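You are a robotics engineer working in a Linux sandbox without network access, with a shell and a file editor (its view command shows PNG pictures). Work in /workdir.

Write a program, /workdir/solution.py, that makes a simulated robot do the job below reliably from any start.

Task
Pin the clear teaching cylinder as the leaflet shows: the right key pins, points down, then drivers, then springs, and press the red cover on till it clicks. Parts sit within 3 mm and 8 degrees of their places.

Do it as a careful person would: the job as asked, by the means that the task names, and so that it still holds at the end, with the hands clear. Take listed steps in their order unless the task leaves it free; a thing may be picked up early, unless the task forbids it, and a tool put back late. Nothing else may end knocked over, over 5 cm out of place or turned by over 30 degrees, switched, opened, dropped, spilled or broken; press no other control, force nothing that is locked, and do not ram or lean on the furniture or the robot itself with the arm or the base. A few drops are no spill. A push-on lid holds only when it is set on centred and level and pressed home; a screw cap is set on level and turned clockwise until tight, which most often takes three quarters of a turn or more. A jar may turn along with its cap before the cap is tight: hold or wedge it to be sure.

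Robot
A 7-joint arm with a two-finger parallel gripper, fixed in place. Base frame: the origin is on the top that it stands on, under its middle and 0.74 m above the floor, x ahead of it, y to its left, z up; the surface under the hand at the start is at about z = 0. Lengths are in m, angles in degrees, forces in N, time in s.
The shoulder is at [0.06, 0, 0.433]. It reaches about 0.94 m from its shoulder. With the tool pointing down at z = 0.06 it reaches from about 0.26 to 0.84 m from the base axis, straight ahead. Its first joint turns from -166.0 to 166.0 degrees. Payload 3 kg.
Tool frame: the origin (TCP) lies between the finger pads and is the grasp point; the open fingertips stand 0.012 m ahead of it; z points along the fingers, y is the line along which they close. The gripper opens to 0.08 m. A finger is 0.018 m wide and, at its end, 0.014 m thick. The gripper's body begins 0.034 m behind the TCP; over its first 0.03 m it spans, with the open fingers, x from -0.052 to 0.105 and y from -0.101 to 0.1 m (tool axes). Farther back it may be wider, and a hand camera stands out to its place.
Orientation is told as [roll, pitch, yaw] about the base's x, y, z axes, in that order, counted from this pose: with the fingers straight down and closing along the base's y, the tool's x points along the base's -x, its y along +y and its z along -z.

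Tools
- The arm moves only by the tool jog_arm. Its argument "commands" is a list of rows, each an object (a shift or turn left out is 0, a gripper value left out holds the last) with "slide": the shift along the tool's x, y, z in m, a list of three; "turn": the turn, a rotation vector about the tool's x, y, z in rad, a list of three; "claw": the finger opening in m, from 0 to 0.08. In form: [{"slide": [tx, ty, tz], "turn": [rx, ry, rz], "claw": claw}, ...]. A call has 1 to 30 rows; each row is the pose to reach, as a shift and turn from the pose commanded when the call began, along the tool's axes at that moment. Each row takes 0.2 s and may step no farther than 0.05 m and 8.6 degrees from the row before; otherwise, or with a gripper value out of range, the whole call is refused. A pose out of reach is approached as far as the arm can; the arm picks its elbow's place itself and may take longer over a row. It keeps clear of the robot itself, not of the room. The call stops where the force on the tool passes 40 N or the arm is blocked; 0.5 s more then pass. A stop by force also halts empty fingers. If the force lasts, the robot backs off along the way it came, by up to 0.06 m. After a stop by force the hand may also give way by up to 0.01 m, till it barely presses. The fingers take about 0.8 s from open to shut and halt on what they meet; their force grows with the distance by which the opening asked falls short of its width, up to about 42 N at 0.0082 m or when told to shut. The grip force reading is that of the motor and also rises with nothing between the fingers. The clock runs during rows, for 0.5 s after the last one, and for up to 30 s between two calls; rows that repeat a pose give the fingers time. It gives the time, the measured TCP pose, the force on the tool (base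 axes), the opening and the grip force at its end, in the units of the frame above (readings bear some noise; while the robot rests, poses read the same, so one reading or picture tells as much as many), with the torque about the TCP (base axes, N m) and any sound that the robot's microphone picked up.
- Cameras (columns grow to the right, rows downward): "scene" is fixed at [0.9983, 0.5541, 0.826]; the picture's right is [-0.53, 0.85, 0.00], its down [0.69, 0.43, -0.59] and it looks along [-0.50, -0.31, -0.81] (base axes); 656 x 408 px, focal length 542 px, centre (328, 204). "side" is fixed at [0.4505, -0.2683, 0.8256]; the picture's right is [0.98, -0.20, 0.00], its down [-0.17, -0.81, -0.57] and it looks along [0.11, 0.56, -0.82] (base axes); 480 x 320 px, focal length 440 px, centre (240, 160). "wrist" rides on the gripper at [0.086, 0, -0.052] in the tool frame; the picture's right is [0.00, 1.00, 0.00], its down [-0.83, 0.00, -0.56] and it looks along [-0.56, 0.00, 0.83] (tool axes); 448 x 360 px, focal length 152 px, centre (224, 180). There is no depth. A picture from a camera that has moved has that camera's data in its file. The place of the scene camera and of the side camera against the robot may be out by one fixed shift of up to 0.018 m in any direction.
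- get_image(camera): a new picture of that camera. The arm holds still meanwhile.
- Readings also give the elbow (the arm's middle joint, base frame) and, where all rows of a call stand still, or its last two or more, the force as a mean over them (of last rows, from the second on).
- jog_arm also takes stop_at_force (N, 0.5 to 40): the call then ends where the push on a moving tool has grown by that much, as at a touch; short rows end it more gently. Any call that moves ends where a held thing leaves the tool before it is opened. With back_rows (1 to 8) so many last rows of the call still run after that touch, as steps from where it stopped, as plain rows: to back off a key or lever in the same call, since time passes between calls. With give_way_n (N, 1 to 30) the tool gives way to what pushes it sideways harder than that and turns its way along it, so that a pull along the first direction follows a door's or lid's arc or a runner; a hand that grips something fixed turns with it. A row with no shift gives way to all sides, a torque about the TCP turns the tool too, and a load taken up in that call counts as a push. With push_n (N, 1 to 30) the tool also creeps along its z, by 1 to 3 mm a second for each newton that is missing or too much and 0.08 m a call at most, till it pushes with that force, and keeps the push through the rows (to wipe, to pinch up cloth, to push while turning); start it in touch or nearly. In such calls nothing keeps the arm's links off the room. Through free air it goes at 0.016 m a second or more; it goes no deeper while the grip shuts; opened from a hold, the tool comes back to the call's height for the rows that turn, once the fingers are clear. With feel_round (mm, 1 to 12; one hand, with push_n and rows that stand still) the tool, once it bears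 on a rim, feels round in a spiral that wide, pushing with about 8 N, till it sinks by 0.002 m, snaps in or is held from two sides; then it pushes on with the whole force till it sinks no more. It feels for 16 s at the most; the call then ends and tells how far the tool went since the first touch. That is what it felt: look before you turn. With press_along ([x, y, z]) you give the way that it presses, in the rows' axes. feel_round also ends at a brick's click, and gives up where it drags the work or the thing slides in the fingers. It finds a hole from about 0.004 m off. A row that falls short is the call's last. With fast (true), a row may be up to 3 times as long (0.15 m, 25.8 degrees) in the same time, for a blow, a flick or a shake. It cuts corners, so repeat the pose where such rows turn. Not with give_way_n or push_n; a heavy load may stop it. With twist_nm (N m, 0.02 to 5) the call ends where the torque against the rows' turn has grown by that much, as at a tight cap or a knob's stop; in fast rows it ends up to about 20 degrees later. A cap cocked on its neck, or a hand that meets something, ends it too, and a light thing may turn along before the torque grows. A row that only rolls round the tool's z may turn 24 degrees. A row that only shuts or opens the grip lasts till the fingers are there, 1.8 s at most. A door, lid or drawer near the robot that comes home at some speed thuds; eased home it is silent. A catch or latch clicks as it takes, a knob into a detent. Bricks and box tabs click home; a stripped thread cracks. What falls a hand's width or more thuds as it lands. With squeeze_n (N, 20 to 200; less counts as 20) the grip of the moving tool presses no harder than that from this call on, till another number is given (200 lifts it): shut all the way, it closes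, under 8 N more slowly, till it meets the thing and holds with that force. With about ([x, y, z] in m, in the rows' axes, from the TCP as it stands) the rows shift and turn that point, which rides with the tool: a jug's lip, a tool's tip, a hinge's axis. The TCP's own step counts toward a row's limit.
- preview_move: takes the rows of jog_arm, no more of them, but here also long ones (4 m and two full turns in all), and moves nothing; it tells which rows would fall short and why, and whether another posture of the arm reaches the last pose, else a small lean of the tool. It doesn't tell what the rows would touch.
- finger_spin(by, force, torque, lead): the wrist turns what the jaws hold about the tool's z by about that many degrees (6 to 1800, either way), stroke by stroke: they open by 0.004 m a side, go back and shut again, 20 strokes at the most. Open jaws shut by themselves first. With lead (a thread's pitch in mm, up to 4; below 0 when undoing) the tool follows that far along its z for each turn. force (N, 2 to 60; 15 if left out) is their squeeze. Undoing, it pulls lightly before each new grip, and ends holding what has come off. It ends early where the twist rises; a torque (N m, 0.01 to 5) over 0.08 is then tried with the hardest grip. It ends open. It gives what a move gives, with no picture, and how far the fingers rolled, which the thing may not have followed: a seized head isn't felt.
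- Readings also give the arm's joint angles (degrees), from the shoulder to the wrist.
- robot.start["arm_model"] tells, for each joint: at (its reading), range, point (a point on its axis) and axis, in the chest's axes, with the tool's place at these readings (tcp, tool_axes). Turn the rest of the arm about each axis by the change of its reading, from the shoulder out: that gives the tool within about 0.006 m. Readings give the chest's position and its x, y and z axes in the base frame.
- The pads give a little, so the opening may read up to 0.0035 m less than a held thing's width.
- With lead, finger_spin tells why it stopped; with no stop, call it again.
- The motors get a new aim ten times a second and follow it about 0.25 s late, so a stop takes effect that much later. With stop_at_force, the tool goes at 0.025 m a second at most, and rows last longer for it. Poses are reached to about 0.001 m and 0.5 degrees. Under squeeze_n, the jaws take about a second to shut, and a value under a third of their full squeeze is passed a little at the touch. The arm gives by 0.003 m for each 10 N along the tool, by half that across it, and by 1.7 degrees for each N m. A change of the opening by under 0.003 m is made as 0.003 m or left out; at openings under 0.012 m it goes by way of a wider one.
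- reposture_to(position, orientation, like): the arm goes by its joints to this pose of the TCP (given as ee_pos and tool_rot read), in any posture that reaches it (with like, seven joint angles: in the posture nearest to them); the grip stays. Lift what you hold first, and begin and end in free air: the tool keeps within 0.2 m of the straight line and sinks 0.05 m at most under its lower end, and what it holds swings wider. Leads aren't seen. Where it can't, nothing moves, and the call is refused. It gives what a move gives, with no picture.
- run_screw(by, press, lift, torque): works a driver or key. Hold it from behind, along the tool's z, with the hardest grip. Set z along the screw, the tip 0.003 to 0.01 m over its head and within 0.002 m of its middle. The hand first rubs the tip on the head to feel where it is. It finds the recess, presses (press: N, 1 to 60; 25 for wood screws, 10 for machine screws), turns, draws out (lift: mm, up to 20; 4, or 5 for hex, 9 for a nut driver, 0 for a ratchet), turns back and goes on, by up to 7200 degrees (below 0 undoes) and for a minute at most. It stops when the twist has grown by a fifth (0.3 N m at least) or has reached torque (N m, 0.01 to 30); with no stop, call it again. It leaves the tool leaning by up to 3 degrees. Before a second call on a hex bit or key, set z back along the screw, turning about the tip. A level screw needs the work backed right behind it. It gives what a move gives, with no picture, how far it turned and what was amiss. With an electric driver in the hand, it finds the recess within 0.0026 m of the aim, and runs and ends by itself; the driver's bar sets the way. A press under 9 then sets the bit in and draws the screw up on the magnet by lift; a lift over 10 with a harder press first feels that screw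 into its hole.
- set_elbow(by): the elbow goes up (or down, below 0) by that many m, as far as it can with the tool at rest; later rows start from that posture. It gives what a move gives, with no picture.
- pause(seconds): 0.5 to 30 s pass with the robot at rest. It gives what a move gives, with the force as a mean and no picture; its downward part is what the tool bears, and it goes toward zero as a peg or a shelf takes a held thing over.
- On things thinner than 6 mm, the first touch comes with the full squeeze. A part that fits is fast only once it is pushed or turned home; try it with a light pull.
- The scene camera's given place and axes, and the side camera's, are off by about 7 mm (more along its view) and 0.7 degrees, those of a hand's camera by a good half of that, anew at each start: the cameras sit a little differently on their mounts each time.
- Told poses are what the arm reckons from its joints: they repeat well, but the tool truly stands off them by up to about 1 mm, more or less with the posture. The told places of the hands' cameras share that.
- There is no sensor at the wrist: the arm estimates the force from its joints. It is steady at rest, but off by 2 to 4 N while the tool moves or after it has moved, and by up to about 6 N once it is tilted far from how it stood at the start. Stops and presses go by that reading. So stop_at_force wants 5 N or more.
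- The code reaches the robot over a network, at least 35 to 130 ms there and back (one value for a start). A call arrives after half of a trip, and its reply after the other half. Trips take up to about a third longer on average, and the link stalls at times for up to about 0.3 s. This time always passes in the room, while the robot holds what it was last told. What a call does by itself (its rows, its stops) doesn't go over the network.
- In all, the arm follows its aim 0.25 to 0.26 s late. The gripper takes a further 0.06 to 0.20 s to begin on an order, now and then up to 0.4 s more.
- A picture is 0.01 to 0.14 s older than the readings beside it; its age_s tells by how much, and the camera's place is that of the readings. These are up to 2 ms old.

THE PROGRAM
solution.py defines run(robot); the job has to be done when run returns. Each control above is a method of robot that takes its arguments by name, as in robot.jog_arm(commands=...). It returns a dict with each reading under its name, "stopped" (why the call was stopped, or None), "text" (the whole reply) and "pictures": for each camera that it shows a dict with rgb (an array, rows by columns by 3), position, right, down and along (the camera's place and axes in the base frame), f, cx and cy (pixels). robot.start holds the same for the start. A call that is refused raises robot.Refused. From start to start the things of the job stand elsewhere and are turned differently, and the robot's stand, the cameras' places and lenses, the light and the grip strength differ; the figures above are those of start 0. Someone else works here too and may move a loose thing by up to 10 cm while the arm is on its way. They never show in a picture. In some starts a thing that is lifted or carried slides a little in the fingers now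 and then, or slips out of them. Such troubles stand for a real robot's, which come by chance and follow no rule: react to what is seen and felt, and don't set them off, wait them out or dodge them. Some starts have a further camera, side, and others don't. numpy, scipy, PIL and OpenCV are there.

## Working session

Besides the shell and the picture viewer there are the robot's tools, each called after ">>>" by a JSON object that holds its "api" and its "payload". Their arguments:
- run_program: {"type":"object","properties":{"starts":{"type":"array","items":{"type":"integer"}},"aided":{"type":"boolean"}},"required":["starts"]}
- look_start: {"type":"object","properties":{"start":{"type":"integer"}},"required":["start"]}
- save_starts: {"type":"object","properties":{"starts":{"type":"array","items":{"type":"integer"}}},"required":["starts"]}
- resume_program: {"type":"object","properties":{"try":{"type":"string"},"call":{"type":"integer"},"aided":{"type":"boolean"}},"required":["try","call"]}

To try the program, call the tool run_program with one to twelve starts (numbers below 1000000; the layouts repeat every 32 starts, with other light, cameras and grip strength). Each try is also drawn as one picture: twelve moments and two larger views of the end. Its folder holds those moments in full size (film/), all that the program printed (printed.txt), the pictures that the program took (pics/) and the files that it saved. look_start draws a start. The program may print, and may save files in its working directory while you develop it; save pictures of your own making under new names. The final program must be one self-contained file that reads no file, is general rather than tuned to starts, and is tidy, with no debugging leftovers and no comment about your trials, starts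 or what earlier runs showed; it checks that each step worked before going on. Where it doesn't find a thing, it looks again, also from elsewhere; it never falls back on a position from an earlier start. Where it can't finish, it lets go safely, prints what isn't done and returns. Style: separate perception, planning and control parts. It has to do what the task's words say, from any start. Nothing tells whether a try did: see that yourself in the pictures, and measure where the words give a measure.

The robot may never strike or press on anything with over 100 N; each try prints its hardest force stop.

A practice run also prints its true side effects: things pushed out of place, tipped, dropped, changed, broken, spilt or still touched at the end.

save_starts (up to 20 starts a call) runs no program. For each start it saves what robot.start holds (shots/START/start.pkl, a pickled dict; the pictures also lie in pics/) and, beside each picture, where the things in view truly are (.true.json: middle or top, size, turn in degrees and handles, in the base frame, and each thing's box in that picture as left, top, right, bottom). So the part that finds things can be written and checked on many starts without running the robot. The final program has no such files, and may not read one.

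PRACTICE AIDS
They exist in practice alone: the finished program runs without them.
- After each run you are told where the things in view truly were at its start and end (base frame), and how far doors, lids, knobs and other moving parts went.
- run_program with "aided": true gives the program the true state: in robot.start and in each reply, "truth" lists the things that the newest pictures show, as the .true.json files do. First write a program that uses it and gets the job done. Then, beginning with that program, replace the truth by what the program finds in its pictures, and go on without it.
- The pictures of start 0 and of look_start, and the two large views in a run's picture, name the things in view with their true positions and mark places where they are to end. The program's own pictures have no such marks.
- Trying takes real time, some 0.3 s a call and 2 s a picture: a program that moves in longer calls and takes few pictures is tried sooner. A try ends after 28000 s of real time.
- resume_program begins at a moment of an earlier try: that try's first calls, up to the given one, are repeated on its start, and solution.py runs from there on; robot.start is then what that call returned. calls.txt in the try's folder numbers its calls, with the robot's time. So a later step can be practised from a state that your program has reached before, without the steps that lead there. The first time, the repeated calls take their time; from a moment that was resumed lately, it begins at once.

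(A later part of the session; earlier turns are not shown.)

```bash
cd /workdir; wc -l src/*; cat build.sh; cat src/a_head.py src/p_arm.py
```

```text
  245 src/a_head.py
  267 src/b_view.py
  117 src/c_cyl.py
   93 src/d_fix.py
   37 src/e_cover.py
  212 src/f_parts.py
  196 src/m_plan.py
  305 src/n_plan.py
   90 src/p_arm.py
  462 src/q_job.py
 2024 total
#!/bin/bash
cd /workdir; cat src/*.py > v/clean.py
if [ "$1" = clean ]; then cp v/clean.py solution.py; else cat v/clean.py devlog.py devtrace.py ${1:-body.py} > solution.py; fi
python3 -m py_compile solution.py
"""Pin a clear teaching cylinder: key pins, drivers, springs, then the cover.

The file has four parts: the shapes of the things, perception, planning and
control.  Lengths are in metres, angles in radians unless a name says otherwise.
"""
import itertools
import re
from dataclasses import dataclass, field, replace
from functools import cached_property

import cv2
import numpy as np
from scipy import ndimage
from scipy.optimize import least_squares, minimize
from scipy.spatial.transform import Rotation

# =============================================================================
# Shapes of the things
# =============================================================================

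# The cylinder's frame: x runs from the key's bow along the row of chambers.
TOP_Z = 0.128                        # the face with the chambers' mouths
SHEAR_Z = 0.081                      # where the right key pins end
PITCH = 0.021
OUTLINE = np.array([0.1225, 0.025])  # the white line round that face
RING_RADIUS = 0.0093                 # the brass ring round each mouth
PLATE_SIZE, PLATE_X = np.array([0.194, 0.109]), -0.012
BOW_CENTRE, BOW_RADIUS = np.array([-0.099, 0.0, 0.049]), 0.033
BARREL_CENTRE, BARREL_LENGTH, BARREL_RADIUS = np.array([0.0, 0.0, 0.050]), 0.134, 0.039
BOARD_Z = 0.010                      # height of the plate, the tray and the strips

TRAY_SIZE = np.array([0.180, 0.102])
STRIP_SIZE = np.array([0.211, 0.044])
SOCKET_Z = 0.004                     # floor of the sockets in the tray and the strips
COVER_SIZE = np.array([0.131, 0.033, 0.016])
COVER_CORNERS = np.array(list(itertools.product((-1, 1), repeat=3))) * COVER_SIZE / 2
COVER_SEAT_Z = 0.129                 # its middle, once it is down over the cylinder's top
LEAFLET_SIZE, LEAFLET_LEAN = np.array([0.420, 0.297]), np.radians(30)

RADIUS = 0.007                       # of all pins and springs
POINT_LENGTH, POINT_RADIUS, BEVEL = 0.0042, 0.0028, 0.0013
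LENGTH = {"orange": 0.019, "red": 0.022, "yellow": 0.025, "green": 0.028, "blue": 0.031,
          "purple": 0.034, "pink": 0.037, "driver": 0.022, "spring": 0.024}
KEY_PINS = ("green", "red", "purple", "yellow", "blue")  # the leaflet's order, from the bow

HUE = {"red": -3, "orange": 22, "driver": 40, "yellow": 50, "green": 146,  # degrees
       "blue": -141, "purple": -86, "pink": -25}

UP = np.array([0.0, 0.0, 1.0])


def unit(v):
    return v / np.linalg.norm(v, axis=-1, keepdims=True)


def turn(axis, angle):
    """Rotation matrix about a named axis."""
    return Rotation.from_euler(axis, angle).as_matrix()


def heading(yaw):
    return np.array([np.cos(yaw), np.sin(yaw), 0.0])


def wrap(angle, period=2 * np.pi):
    return (angle + period / 2) % period - period / 2


def grid(*axes):
    return np.array(list(itertools.product(*axes)), float)


CIRCLE = np.array([heading(angle) for angle in np.radians(np.arange(0, 360, 15))])


@dataclass
class Flat:
    """The place of a thing that rests level."""
    x: float
    y: float
    yaw: float

    @property
    def axes(self):
        return turn("z", self.yaw)

    def at(self, local):
        """Base frame places of points given in the thing's frame."""
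        return np.asarray(local, float) @ self.axes.T + [self.x, self.y, 0.0]

    def local(self, points):
        return (np.asarray(points, float) - [self.x, self.y, 0.0]) @ self.axes

    def covers(self, point, size):
        return bool((np.abs(self.local(point)[:2]) < size[:2] / 2).all())

    def reversed(self):
        return Flat(self.x, self.y, wrap(self.yaw + np.pi))


@dataclass
class Solid:
    """The place of a thing that may lean: its middle and its axes."""
    centre: np.ndarray
    axes: np.ndarray

    def at(self, local):
        return np.asarray(local) @ self.axes.T + self.centre

    def changed(self, change):
        """Shifted along and turned about its own axes."""
        return Solid(self.at(change[:3]), self.axes @ Rotation.from_rotvec(change[3:6]).as_matrix())

    def moved(self, shift):
        return Solid(self.centre + shift, self.axes)

    @property
    def flat(self):
        return Flat(*self.centre[:2], np.arctan2(self.axes[1, 0], self.axes[0, 0]))


@dataclass(eq=False)
class Part:
    """A pin or a spring.  Its axis runs from the end that goes in first to the other."""
    kind: str
    centre: np.ndarray
    axis: np.ndarray = field(default_factory=UP.copy)
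    score: float = 0.0  # how well it fits the pictures
    yellowness: float = 0.0
    is_doubtful: bool = False  # which end is its point could not be seen

    @property
    def length(self):
        return LENGTH[self.kind]

    @property
    def stands(self):
        return self.axis[2] > 0.99

    @property
    def lies(self):
        return abs(self.axis[2]) < 0.1

    @property
    def leans(self):
        return not self.stands and not self.lies

    @property
    def half_height(self):
        return self.length / 2 * abs(self.axis[2]) + RADIUS * np.hypot(*self.axis[:2])

    @property
    def foot(self):
        return self.centre - self.axis * self.length / 2

    @property
    def head(self):
        return self.centre + self.axis * self.length / 2

    @property
    def axes(self):
        across = unit(np.cross(UP, self.axis) + [0, 1e-9, 0])
        return np.c_[np.cross(across, self.axis), across, self.axis]

    @property
    def solid(self):
        return Solid(self.centre, self.axes)

    def corners(self, sunk=0.0):
        """Points in its own frame that span the part, but for what is sunk in a socket."""
        half, bevel = self.length / 2, 0.0008 if self.kind == "spring" else BEVEL
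        rings = [(RADIUS - bevel, half), (RADIUS, half - bevel)]
        if sunk or self.kind in ("driver", "spring"):
            rings += [(RADIUS, max(sunk, bevel) - half), (RADIUS - bevel, sunk - half)]
        else:
            rings += [(RADIUS, POINT_LENGTH - half), (POINT_RADIUS, -half)]
        return np.concatenate([radius * CIRCLE + z * UP for radius, z in rings])

    def covers(self, point):
        """Whether a point lies so near, seen from above, that no other part can be there."""
        along = np.clip((point - self.centre) @ self.axis, -self.length / 2, self.length / 2)
        return np.linalg.norm((self.centre + along * self.axis - point)[:2]) < 1.6 * RADIUS

    def moved(self, shift):
        return replace(self, centre=self.centre + shift)

    def swung(self, about_vertical, upward=0.0):
        tipped = self.axes @ turn("y", -upward)[:, 2]
        return replace(self, axis=turn("z", about_vertical) @ tipped)

    def reversed(self):
        return replace(self, axis=-self.axis)


def chamber(index, z=TOP_Z):
    """A point on a chamber's axis, in the cylinder's frame."""
    return np.array([(index - 2) * PITCH, 0.0, z])


def seated(kind, index, cylinder):
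    """A part where it belongs, in a chamber."""
    head = SHEAR_Z + {"driver": LENGTH["driver"], "spring": LENGTH["driver"] + LENGTH["spring"]}.get(kind, 0.0)
    return Part(kind, cylinder.at(chamber(index, head - LENGTH[kind] / 2)))


def is_down(cover, cylinder):
    """Whether the cover has slipped over the cylinder's top on all sides."""
    rim = cylinder.local(cover.at(COVER_CORNERS[::2]))
    return np.abs(rim[:, :2].mean(0)).max() < 0.007 and TOP_Z - 0.012 < rim[:, 2].max() < TOP_Z - 0.002


@dataclass
class Bench:
    """What is known of the things on the table."""
    cylinder: Flat
    leaflet: Flat = None
    trays: list = field(default_factory=list)
    strips: list = field(default_factory=list)
    cover: Solid = None
    parts: list = field(default_factory=list)
    guesses: list = field(default_factory=list)       # what else looks a bit like a spring
    failed_poses: list = field(default_factory=list)  # where the hand did not get to

    def forget(self, part):
        (self.parts if part in self.parts else self.guesses).remove(part)

    @property
    def dark_boards(self):
        """(place, size) of the cylinder's plate and the tray."""
        plate = Flat(*self.cylinder.at([PLATE_X, 0, 0])[:2], self.cylinder.yaw)
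        return [(plate, PLATE_SIZE)] + [(tray, TRAY_SIZE) for tray in self.trays]

    @property
    def boards(self):
        return self.dark_boards + [(strip, STRIP_SIZE) for strip in self.strips]

    def resting(self, part):
        """The part at the height that it has on the table, on a board or in a socket."""
        floor = 0.0
        for index, (place, size) in enumerate(self.boards):
            if place.covers(part.centre, size):
                floor = SOCKET_Z if index and not part.lies else BOARD_Z
        return part.moved((floor + part.half_height - part.centre[2]) * UP)


# =============================================================================
# Control
# =============================================================================

class Arm:
    """Moves the tool by absolute poses and takes pictures."""

    def __init__(self, robot):
        self.robot, self.reading = robot, robot.start
        self.kinematics = Kinematics(robot.start)
        self.mount = np.zeros(6)
        self.has_clicked = False

    @property
    def pose(self):
        roll, pitch, yaw = np.radians(self.reading["tool_rot"])
        return self.kinematics.unwound(Pose(np.array(self.reading["ee_pos"]), yaw, pitch, roll))

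    @property
    def gap(self):
        return self.reading["finger_gap"]

    def follow(self, poses, claw=None, **options):
        """Go through poses, one in each row.  False if the arm was stopped."""
        start = self.pose
        rows = [{"slide": start.local(pose.p).tolist(),
                 "turn": Rotation.from_matrix(start.axes.T @ pose.axes).as_rotvec().tolist(),
                 **({} if claw is None else {"claw": claw})} for pose in poses]
        self.reading = self.robot.jog_arm(commands=rows, **options)
        self.has_clicked |= bool(re.search(r"heard:.*(snap|click)", self.reading["text"]))
        return not self.reading["stopped"]

    def move(self, *goals, step=0.04, **options):
        """Go from pose to pose in straight lines.  False if the arm didn't get there."""
        poses = [self.pose]
        for goal in goals:
            poses += poses[-1].towards(goal, step, np.radians(7.5)) + [goal]
        del poses[0]
        while poses:
            turned = np.cumsum([0] + [abs(b.yaw - a.yaw) + abs(b.pitch - a.pitch) for a, b in zip(poses, poses[1:30])])
            count = np.searchsorted(turned, np.radians(100))
            if not self.follow(poses[:count], **options) or np.linalg.norm(self.pose.p - poses[count - 1].p) > 0.006:
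                return False
            del poses[:count]
            if poses:
                self.straighten()
        return True

    def straighten(self):
        """Straight moves twist the arm bit by bit; in free air, this takes it back to its plain posture."""
        joints, plain = np.radians(self.reading["joint angles"]), self.kinematics.solve(self.pose, 0.0)
        if plain is None or self.pose.p[2] < TRAVEL_Z - 0.03 or np.abs(plain - joints).max() < np.radians(12):
            return
        count = int(np.abs(plain - joints).max() / np.radians(30)) + 1
        try:
            for like in np.linspace(joints, plain, count + 1)[1:]:
                tcp, tool, _, _ = self.kinematics.forward(like)
                angles = Rotation.from_matrix(tool @ FINGERS_DOWN).as_euler("xyz", degrees=True)
                self.reading = self.robot.reposture_to(position=tcp.tolist(), orientation=angles.tolist(),
                                                       like=np.degrees(like).tolist())
        except self.robot.Refused:
            self.reading = self.robot.set_elbow(by=0.15)

    def lower(self, goal, force=5, step=0.0015):
        """Go straight down to a pose, gently.  False if the tool met something before."""
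        return self.move(goal.at_height(self.pose.p[2] - 0.0005), goal, step=step, stop_at_force=force)

    def bear_down(self, poses, push, **options):
        """Go through poses while pushing straight down."""
        return self.follow(poses, push_n=push, press_along=(self.pose.axes.T @ -UP).tolist(), **options)

    def feel_round(self, width, push):
        self.bear_down([self.pose] * 3, push, feel_round=width)

    def grip(self, claw, **options):
        self.follow([self.pose], claw, **options)

    def shoot(self):
        """A picture from the hand, with the pose and the opening that go with it."""
        return self.robot.get_image(camera="wrist")["pictures"]["wrist"], self.pose, self.gap

    def look(self):
        return hand_view(*self.shoot(), self.mount)

    def look_from_room(self):
        """New views from the fixed cameras."""
        cameras = [name for name in ("scene", "side") if name in self.robot.start["pictures"]]
        return [View(self.robot.get_image(camera=name)["pictures"][name]) for name in cameras]
```

```bash
cd /workdir; cat src/q_job.py
```

```text
class GaveUp(Exception):
    """The job can't go on; the text says why."""


class Job:
    """The steps of the leaflet, each checked and, if need be, tried again."""

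    def __init__(self, robot):
        self.arm = Arm(robot)
        self.bench = None
        self.steps = [(kind, n % 5) for n, kind in enumerate(KEY_PINS + ("driver",) * 5 + ("spring",) * 5)]
        self.surveys = 0
        self.taken_from = None  # the grasp of what is in the fingers
        self.home = None        # where the part of the present step was first taken from

    def planner(self, without=None):
        return Planner(self.arm.kinematics, self.bench, without)

    def rise(self):
        return self.arm.move(self.arm.pose.at_height(max(TRAVEL_Z, self.arm.pose.p[2])))

    def travel(self, goal, claw=None, **load):
        """Go up, across and down to a pose.  False if the arm didn't get there."""
        way = self.planner().route(self.arm.pose, goal, **load)
        if way is None or (self.arm.pose.p[2] < TRAVEL_Z - 0.005 and not self.rise()):
            return False
        self.arm.straighten()
        if not self.arm.move(*way[1:], claw=claw):
            return False
        self.arm.straighten()
        return goal.p[2] > TRAVEL_Z - 0.001 or self.arm.move(goal)

    def hover(self, pose, gap):
        """Go to just above a grasp.  If that fails, the grasp is avoided from now on."""
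        if self.travel(pose.moved(APPROACH * UP), claw=gap):
            return True
        self.bench.failed_poses.append(pose)
        return False

    # ---- Finding things ----

    def find_cylinder(self):
        """Find the cylinder from the room, then calibrate the hand camera on it."""
        arm = self.arm
        arm.move(arm.pose.at_height(max(0.31, arm.pose.p[2])))
        room = [View(arm.robot.start["pictures"]["scene"])]
        for _ in range(3):
            places = [found for view in room for found in search_cylinder(view, view.on_level(view.centre, 0.05), 0.4, 2)]
            for _, place in sorted(places, key=lambda found: -found[0])[:2]:
                shots = self.circle_cylinder(place, room)
                if shots:
                    return shots
            arm.move(arm.kinematics.unwound(Pose(0.35 * heading(arm.kinematics.bearing(arm.pose.p)) + 0.45 * UP, arm.pose.yaw)))
            room = arm.look_from_room()
        raise GaveUp("the cylinder was not found")

    def circle_cylinder(self, place, room):
        """Pictures of the cylinder from four sides; None if it isn't at that place."""
        arm, bearing = self.arm, self.arm.kinematics.bearing(place.at([0, 0, 0]))
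        if not arm.move(arm.kinematics.unwound(Pose(place.at([0, 0, 0.30]), bearing))):
            return None
        overview = arm.shoot()
        score, place = search_cylinder(hand_view(*overview, arm.mount), [place.x, place.y], 0.12)[0]
        if score < 0.15:
            return None
        shots = []
        for swing in np.radians([-90, 0, 90, 180]):
            arm.move(arm.kinematics.unwound(Pose(place.at([0, 0, 0.20]), bearing + swing)))
            arm.straighten()
            shots.append(arm.shoot())
        fit = calibrate(shots, place)
        if fit is None:
            arm.move(arm.pose.at_height(0.31))
            return None
        arm.mount, place = fit
        views = [hand_view(*shot, arm.mount) for shot in shots + [overview]]
        self.bench = Bench(place, find_leaflet(views + room[:1], [place.x, place.y]))
        return shots

    def tour(self):
        """Pictures from points all round the cylinder; each tour takes other points."""
        cylinder, kinematics, shots = self.bench.cylinder, self.arm.kinematics, []
        spread, twist = ((1.0, 0.0), (1.4, 0.5), (0.75, -1.0), (1.2, -0.5))[self.surveys % 4]
        self.surveys += 1
        for angle in np.radians(np.arange(0, 360, 45)) + twist:
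            point = cylinder.at([0.22 * spread * np.cos(angle), 0.13 * spread * np.sin(angle) - 0.045, 0])
            bearing = kinematics.bearing(point)
            pose = self.planner().viewpoint(point - 0.03 * heading(bearing + twist), bearing + twist, 0.20)
            if pose and self.travel(pose, claw=0.08):
                shots.append(self.arm.shoot())
        return shots

    def survey(self, shots):
        """Bring the bench up to date from pictures taken all over it."""
        bench = self.bench
        centre, bench.cover = [bench.cylinder.x, bench.cylinder.y], None
        views = [hide_fixtures(hand_view(*shot, self.arm.mount), bench) for shot in shots]
        if not views:
            raise GaveUp("the arm can't get to where it sees the table")
        trays, strips = find_holders(views, bench.cylinder)
        bench.trays, bench.strips = max(trays, bench.trays, key=len), max(strips, bench.strips, key=len)
        cover = search_cover(views, centre, 0.48, COVER_SIZE[2] / 2)
        bench.cover = cover and (fit_cover(nearest_views(views, cover.centre, 3), cover, ON_TABLE) or cover)
        parts = find_parts([hide_fixtures(view, bench) for view in views], bench, centre, 0.46)
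        name_brass(parts, bench, self.wanted("yellow") > 0)
        springs = sorted((part for part in parts if part.kind == "spring"), key=lambda part: -part.score)
        count = max(self.wanted("spring"), sum(spring.score > SURE_SPRING for spring in springs))
        bench.parts = [part for part in parts if part.kind != "spring"] + springs[:count]
        bench.guesses = springs[count:count + 10]

    def prepare(self):
        shots = self.find_cylinder() + self.tour()
        self.arm.mount, self.bench.cylinder = calibrate(shots, self.bench.cylinder) or (self.arm.mount, self.bench.cylinder)
        self.survey(shots)

    def check_cylinder(self, view):
        """Bring the cylinder's place up to date from a view of its top."""
        cylinder = self.bench.cylinder
        if (view.origin - cylinder.at([0, 0, TOP_Z]))[2] < 0.05:
            return
        fit = fit_cylinder(view, cylinder, 0.008)
        if fit is None:
            fit = fit_cylinder(view, search_cylinder(view, [cylinder.x, cylinder.y], 0.12)[0][1], 0.004)
        if fit:
            self.bench.cylinder = min((fit[0], fit[0].reversed()), key=lambda p: abs(wrap(p.yaw - cylinder.yaw)))

    # ---- Pins and springs ----

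    def wanted(self, kind):
        """How many parts of a kind are still to go in."""
        return sum(step[0] == kind for step in self.steps)

    def candidates(self, kind):
        """The listed parts of a kind, the likeliest first, and no more than are wanted."""
        parts = sorted((part for part in self.bench.parts if part.kind == kind), key=lambda part: -part.score)
        return parts[:self.wanted(kind)]

    def is_ready(self, part):
        """Whether a part can go in as it is.  A key pin that fell may stand on its flat end."""
        if part.stands:
            return part.kind not in KEY_PINS or self.home is None or np.linalg.norm(part.centre - self.home) < 0.004
        return part.lies and not part.is_doubtful

    def choose(self, kind, index):
        """The grasp of a part of that kind, and the part as it is listed; None if there is none."""
        guesses = self.bench.guesses if kind == "spring" else []
        for parts in [self.candidates(kind)] + [[guess] for guess in guesses]:
            grasps = ((self.planner(part).grasp(part, index), part) for part in parts if self.is_ready(part))
            pinches = ((self.planner(part).pinch(part), part) for part in parts)
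            for option, part in itertools.chain(grasps, pinches):
                if option:
                    return option, part
        return None

    def approach(self, option, listed):
        """Look at a part from above and from near its grasp.  The grasp made exact, or None."""
        planner, part, views = self.planner(listed), option.part, []
        above = planner.viewpoint(part.centre, option.pose.yaw, 0.16)
        if above and self.travel(above, claw=option.gap):
            views.append(self.arm.look())
        if not self.hover(option.pose, option.gap):
            return None
        if planner.in_sight(option.pose, part) or not views:
            views.append(self.arm.look())
        seen = refit_part(views, part, self.bench)
        self.bench.forget(listed)
        if seen is None:
            return None
        exact = option.following(seen)
        is_as_planned = abs(seen.axis @ part.axis) > 0.95 if option.is_pinch else (
            seen.axis @ part.axis > 0.98 and self.is_ready(seen))
        if (not is_as_planned or np.linalg.norm(seen.centre - part.centre) > 0.004
                or planner.finger_room(exact.pose, exact.gap) < 0.0):
            self.bench.parts.append(seen)
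            return None
        return exact

    def holds(self, width):
        return -0.0035 < self.arm.gap - width < 0.0015

    def lift(self):
        """Draw what is held out of its place, and up.  False if it was lost."""
        return self.arm.move(self.arm.pose.moved(0.015 * UP), self.arm.pose.at_height(TRAVEL_Z))

    def release(self, gap):
        self.arm.grip(gap)
        self.taken_from = None
        self.rise()

    def take(self, option):
        """Shut the fingers on a part.  The part in the tool's frame, or None."""
        arm = self.arm
        self.taken_from = option
        if not arm.lower(option.pose, force=8, step=0.004) and arm.pose.p[2] > option.pose.p[2] + 0.002:
            self.bench.failed_poses.append(option.pose)
            return None
        arm.grip(0.0, squeeze_n=25 if option.part.stands else 35)
        if not (arm.gap > RADIUS if option.is_pinch else self.holds(2 * RADIUS)):
            return None
        if self.home is None:
            self.home = option.part.centre
        return arm.pose.gripping(option.part, arm.gap)

    def lay_down(self, held):
        """Lay a held part on the open table, where it can be seen and taken well."""
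        plan = self.planner().lay_down(held, self.arm.pose)
        if plan and self.travel(plan[0].moved(APPROACH * UP)):
            self.arm.lower(plan[0], force=6, step=0.003)
            self.release(self.arm.gap + 0.008)
            self.bench.parts.append(plan[1])
            return True
        return False

    def fetch(self, kind, index):
        """Lift a part so that it can go into a chamber.  The part in the tool's frame, or None."""
        for _ in range(16):
            choice = self.choose(kind, index)
            if choice is None:
                return None
            option = self.approach(*choice)
            if option is None:
                continue
            held = self.take(option)
            if held is None and self.arm.gap < RADIUS:  # nothing was there
                self.let_go()
            elif held is None or not self.lift():
                return None
            elif not option.is_pinch:
                return held
            elif not self.lay_down(held):
                return None
        return None

    def insert(self, held, index):
        """Carry a held part to a chamber and let it in.  False if it didn't get there."""
        arm = self.arm
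        mouth = self.planner().over_chamber(index, held, arm.pose)
        if mouth is None or not self.travel(mouth.at_height(TRAVEL_Z)):
            return False
        for attempt in range(4):
            self.check_cylinder(arm.look())
            if not self.holds(2 * RADIUS):
                return False
            mouth = mouth.placing(held.foot, self.bench.cylinder.at(chamber(index)))
            inside = mouth.at_height(TOP_Z + tips_below(mouth.pitch) + 0.0015)
            arm.lower(mouth.moved(0.003 * UP), force=7, step=0.004)
            if not arm.lower(inside) and self.holds(2 * RADIUS):
                arm.feel_round(4 + attempt, 6)
            miss = arm.pose.p - inside.p
            if miss[2] < 0.002 and np.hypot(*miss[:2]) < 0.006 and self.holds(2 * RADIUS):
                self.release(0.021)
                return True
            self.rise()
        return False

    def is_in(self, kind, index):
        """Whether a part is seen in its chamber, from where the hand is or else from the front."""
        for attempt in range(2):
            front = attempt and self.planner().over_chamber(index, Part(kind, 0.01 * UP, -UP), self.arm.pose)
            if not attempt or (front and self.travel(front.at_height(TRAVEL_Z - 0.02), claw=0.03)):
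                view = self.arm.look()
                self.check_cylinder(view)
                if shows_in_chamber(view, kind, index, self.bench.cylinder):
                    return True
        return False

    def let_go(self):
        """Put what is in the fingers back where it came from, and lift the hand."""
        arm, option, self.taken_from = self.arm, self.taken_from, None
        if option and arm.gap > 0.008 and arm.pose.p[2] > option.pose.p[2] + 0.003:
            if self.travel(option.pose.moved(APPROACH * UP)):
                arm.lower(option.pose, step=0.003)
        if option:
            arm.grip(max(option.gap, arm.gap + 0.006))
        self.rise()

    def clear_top(self, kind):
        """Feel along the cylinder's top for a part that came to rest there.  True if there was one."""
        arm, cylinder = self.arm, self.bench.cylinder
        for index in range(5):
            pose = self.planner().fingertips_at(cylinder.at(chamber(index, TOP_Z + 0.002)))
            if not (arm.move(pose, claw=0.07, stop_at_force=10) if index else self.travel(pose, claw=0.07)):
                break
            arm.grip(0.0, squeeze_n=25)
            if arm.gap > RADIUS:
                part = Part(kind, cylinder.at(chamber(index, TOP_Z + RADIUS)), cylinder.axes[:, 0], score=1.0)
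                held = arm.pose.gripping(part, arm.gap)
                if self.lift():
                    self.lay_down(held)
                return True
            arm.grip(0.07)
        return False

    def all_on_table(self, kind):
        """Whether as many parts of a kind are in sight as are still to go in."""
        sure = [part for part in self.candidates(kind) if kind != "spring" or part.score > SURE_SPRING]
        return len(sure) == self.wanted(kind)

    def fill(self, kind, index):
        """Get one part into a chamber."""
        self.home = None
        for _ in range(10):
            held = self.fetch(kind, index)
            let_in = held and self.insert(held, index)
            if let_in and self.is_in(kind, index):
                return
            self.let_go()
            self.survey(self.tour())
            if self.home is not None and not self.all_on_table(kind):
                if self.is_in(kind, index) or (not self.clear_top(kind) and let_in):
                    return
        raise GaveUp(f"no {kind} could be put into chamber {index + 1}")

    # ---- The cover ----

    def find_cover(self):
        """Look for the cover on the cylinder, else all over the table."""
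        cylinder = self.bench.cylinder
        seat = Solid(cylinder.at([0, 0, COVER_SEAT_Z]), cylinder.axes)
        if self.travel(self.planner().fingertips_at(seat.centre).at_height(0.20), claw=0.08):
            view = self.arm.look()
            guess = refit_cover(view, seat) or search_cover([view], seat.centre, 0.16, COVER_SEAT_Z + 0.004)
            self.bench.cover = guess and refit_cover(view, guess)
        if self.bench.cover is None:
            self.survey(self.tour())

    def approach_cover(self, pose, gap):
        """Look at the cover from above a pose that was planned for it.  The pose made exact, or None."""
        planned = self.bench.cover
        if not self.hover(pose, gap):
            return None
        seen = self.bench.cover = refit_cover(self.arm.look(), planned)
        if seen is None or np.abs(seen.at(COVER_CORNERS) - planned.at(COVER_CORNERS)).max() > 0.006:
            return None
        swing = wrap(seen.flat.yaw - planned.flat.yaw)
        return replace(pose, p=seen.centre + turn("z", swing) @ (pose.p - planned.centre), yaw=pose.yaw + swing)

    def drag_cover(self, start, end):
        """Draw the cover over the table with the fingertips, to where it can be taken."""
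        arm, touch = self.arm, self.approach_cover(start, 0.0)
        if touch:
            arm.lower(touch.moved(0.002 * UP), force=8, step=0.004)
            arm.bear_down([arm.pose] * 8, 8)
            arm.bear_down(arm.pose.towards(end.moved(arm.pose.p - start.p), 0.004, np.radians(2)), 8)
            arm.move(arm.pose.moved(APPROACH * UP))
            self.bench.cover = search_cover([arm.look()], arm.pose.p, 0.12, COVER_SIZE[2] / 2)

    def take_cover(self, option):
        """Pick the cover up.  Its place in the tool's frame, or None."""
        arm, pose = self.arm, self.approach_cover(option.pose, option.gap)
        if pose is None:
            return None
        cover, self.bench.cover = self.bench.cover, None
        arm.lower(pose, force=8, step=0.004)
        arm.grip(0.0, squeeze_n=200)
        held, self.taken_from = arm.pose.relative(cover), replace(option, pose=pose)
        return held if self.holds(COVER_SIZE[1]) and self.lift() else None

    def see_held_cover(self, held, view):
        """The cover in the tool's frame, as it may have slid or tipped in the fingers."""
        guess = self.arm.pose.carrying(held)
        seen = fit_cover([view], guess, IN_HAND) or fit_cover([view], guess, ANYHOW)
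        return self.arm.pose.relative(seen) if seen else held

    def seat_cover(self, held):
        """Carry the held cover to the cylinder, slip it over the top and let go of it there."""
        arm = self.arm
        load = np.r_[finger_points(COVER_SIZE[1]), held.at(box_surface(-COVER_SIZE / 2, COVER_SIZE / 2, 0.011))]
        for attempt in range(6):
            seat, aside = self.planner().over_top(held, arm.pose), -0.055 * self.bench.cylinder.axes[:, 1]
            if seat is None or not self.travel(seat.moved(aside).at_height(TRAVEL_Z), load=load):
                return
            view = arm.look()
            held = self.see_held_cover(held, view)
            view.hide(arm.pose.carrying(held).at(COVER_CORNERS * [1.02, 1.1, 1.2]))
            self.check_cylinder(view)
            seat = self.planner().over_top(held, arm.pose)
            if seat is None or not self.holds(COVER_SIZE[1]) or not arm.move(seat.at_height(TRAVEL_Z)):
                return
            arm.lower(seat.moved(0.011 * UP), force=8, step=0.004)
            arm.lower(seat, force=6, step=0.001)
            for feel in (False, True):
                if feel:
                    arm.feel_round(3 + attempt, 8)
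                if not self.holds(COVER_SIZE[1]):
                    return
                held = self.see_held_cover(held, arm.look())
                if arm.has_clicked or is_down(arm.pose.carrying(held), self.bench.cylinder):
                    self.release(0.046)
                    return

    def press_cover(self):
        """Press on the seated cover, harder each time, till it clicks."""
        arm = self.arm
        for along, forces in ((0.0, (15, 25, 33, 40)), (-0.035, (25, 35)), (0.035, (25, 35))):
            rest = self.planner().fingertips_at(self.bench.cover.at([along, 0, COVER_SIZE[2] / 2]))
            if arm.has_clicked or not self.travel(rest.moved(0.008 * UP), claw=0.0):
                break
            for force in forces:
                arm.lower(rest.moved(-0.016 * UP), force=force, step=0.001)
                arm.move(rest.moved(0.004 * UP))
                if arm.has_clicked:
                    break
        self.bench.cover = None

    def move_cover(self, may_drag):
        """Take the cover to the cylinder or, where it is awkward to take, a bit nearer."""
        cover = self.bench.cover
        planner = self.planner(cover)
        grasp = planner.cover_grasp(cover)
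        stroke = planner.cover_drag(cover, grasp) if may_drag or not grasp else None
        if stroke:
            self.drag_cover(*stroke)
        elif grasp:
            held = self.take_cover(grasp)
            if held:
                self.seat_cover(held)
        else:
            self.bench.cover = None
        self.let_go()

    def put_cover_on(self):
        """Do what the cover's place calls for, till it has clicked and is seen to be on."""
        self.arm.has_clicked, presses = False, 0
        for attempt in range(20):
            cover, cylinder = self.bench.cover, self.bench.cylinder
            if cover is None:
                self.find_cover()
            elif self.arm.has_clicked and cover.centre[2] > TOP_Z - 0.01:
                return
            elif not is_down(cover, cylinder):
                self.arm.has_clicked = False
                self.move_cover(may_drag=attempt < 5 and cover.centre[2] < BOARD_Z)
            elif presses < 2:
                presses += 1
                self.press_cover()
            else:
                raise GaveUp("the cover is on but did not click")
        raise GaveUp("the cover could not be put on")

    def work(self):
        self.prepare()
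        while self.steps:
            self.fill(*self.steps[0])
            del self.steps[0]
        self.put_cover_on()

    def stand_clear(self):
        self.let_go()
        self.arm.move(self.arm.pose.at_height(max(0.25, self.arm.pose.p[2])))


def run(robot):
    job = Job(robot)
    try:
        job.work()
        print("Done: the key pins, drivers and springs are in, and the cover has clicked.")
    except (GaveUp, robot.Refused) as reason:
        left = [f"{kind} in chamber {index + 1}" for kind, index in job.steps] + ["the cover"]
        print(f"Stopped: {reason}. Not done: {', '.join(left)}.")
    finally:
        job.stand_clear()
```

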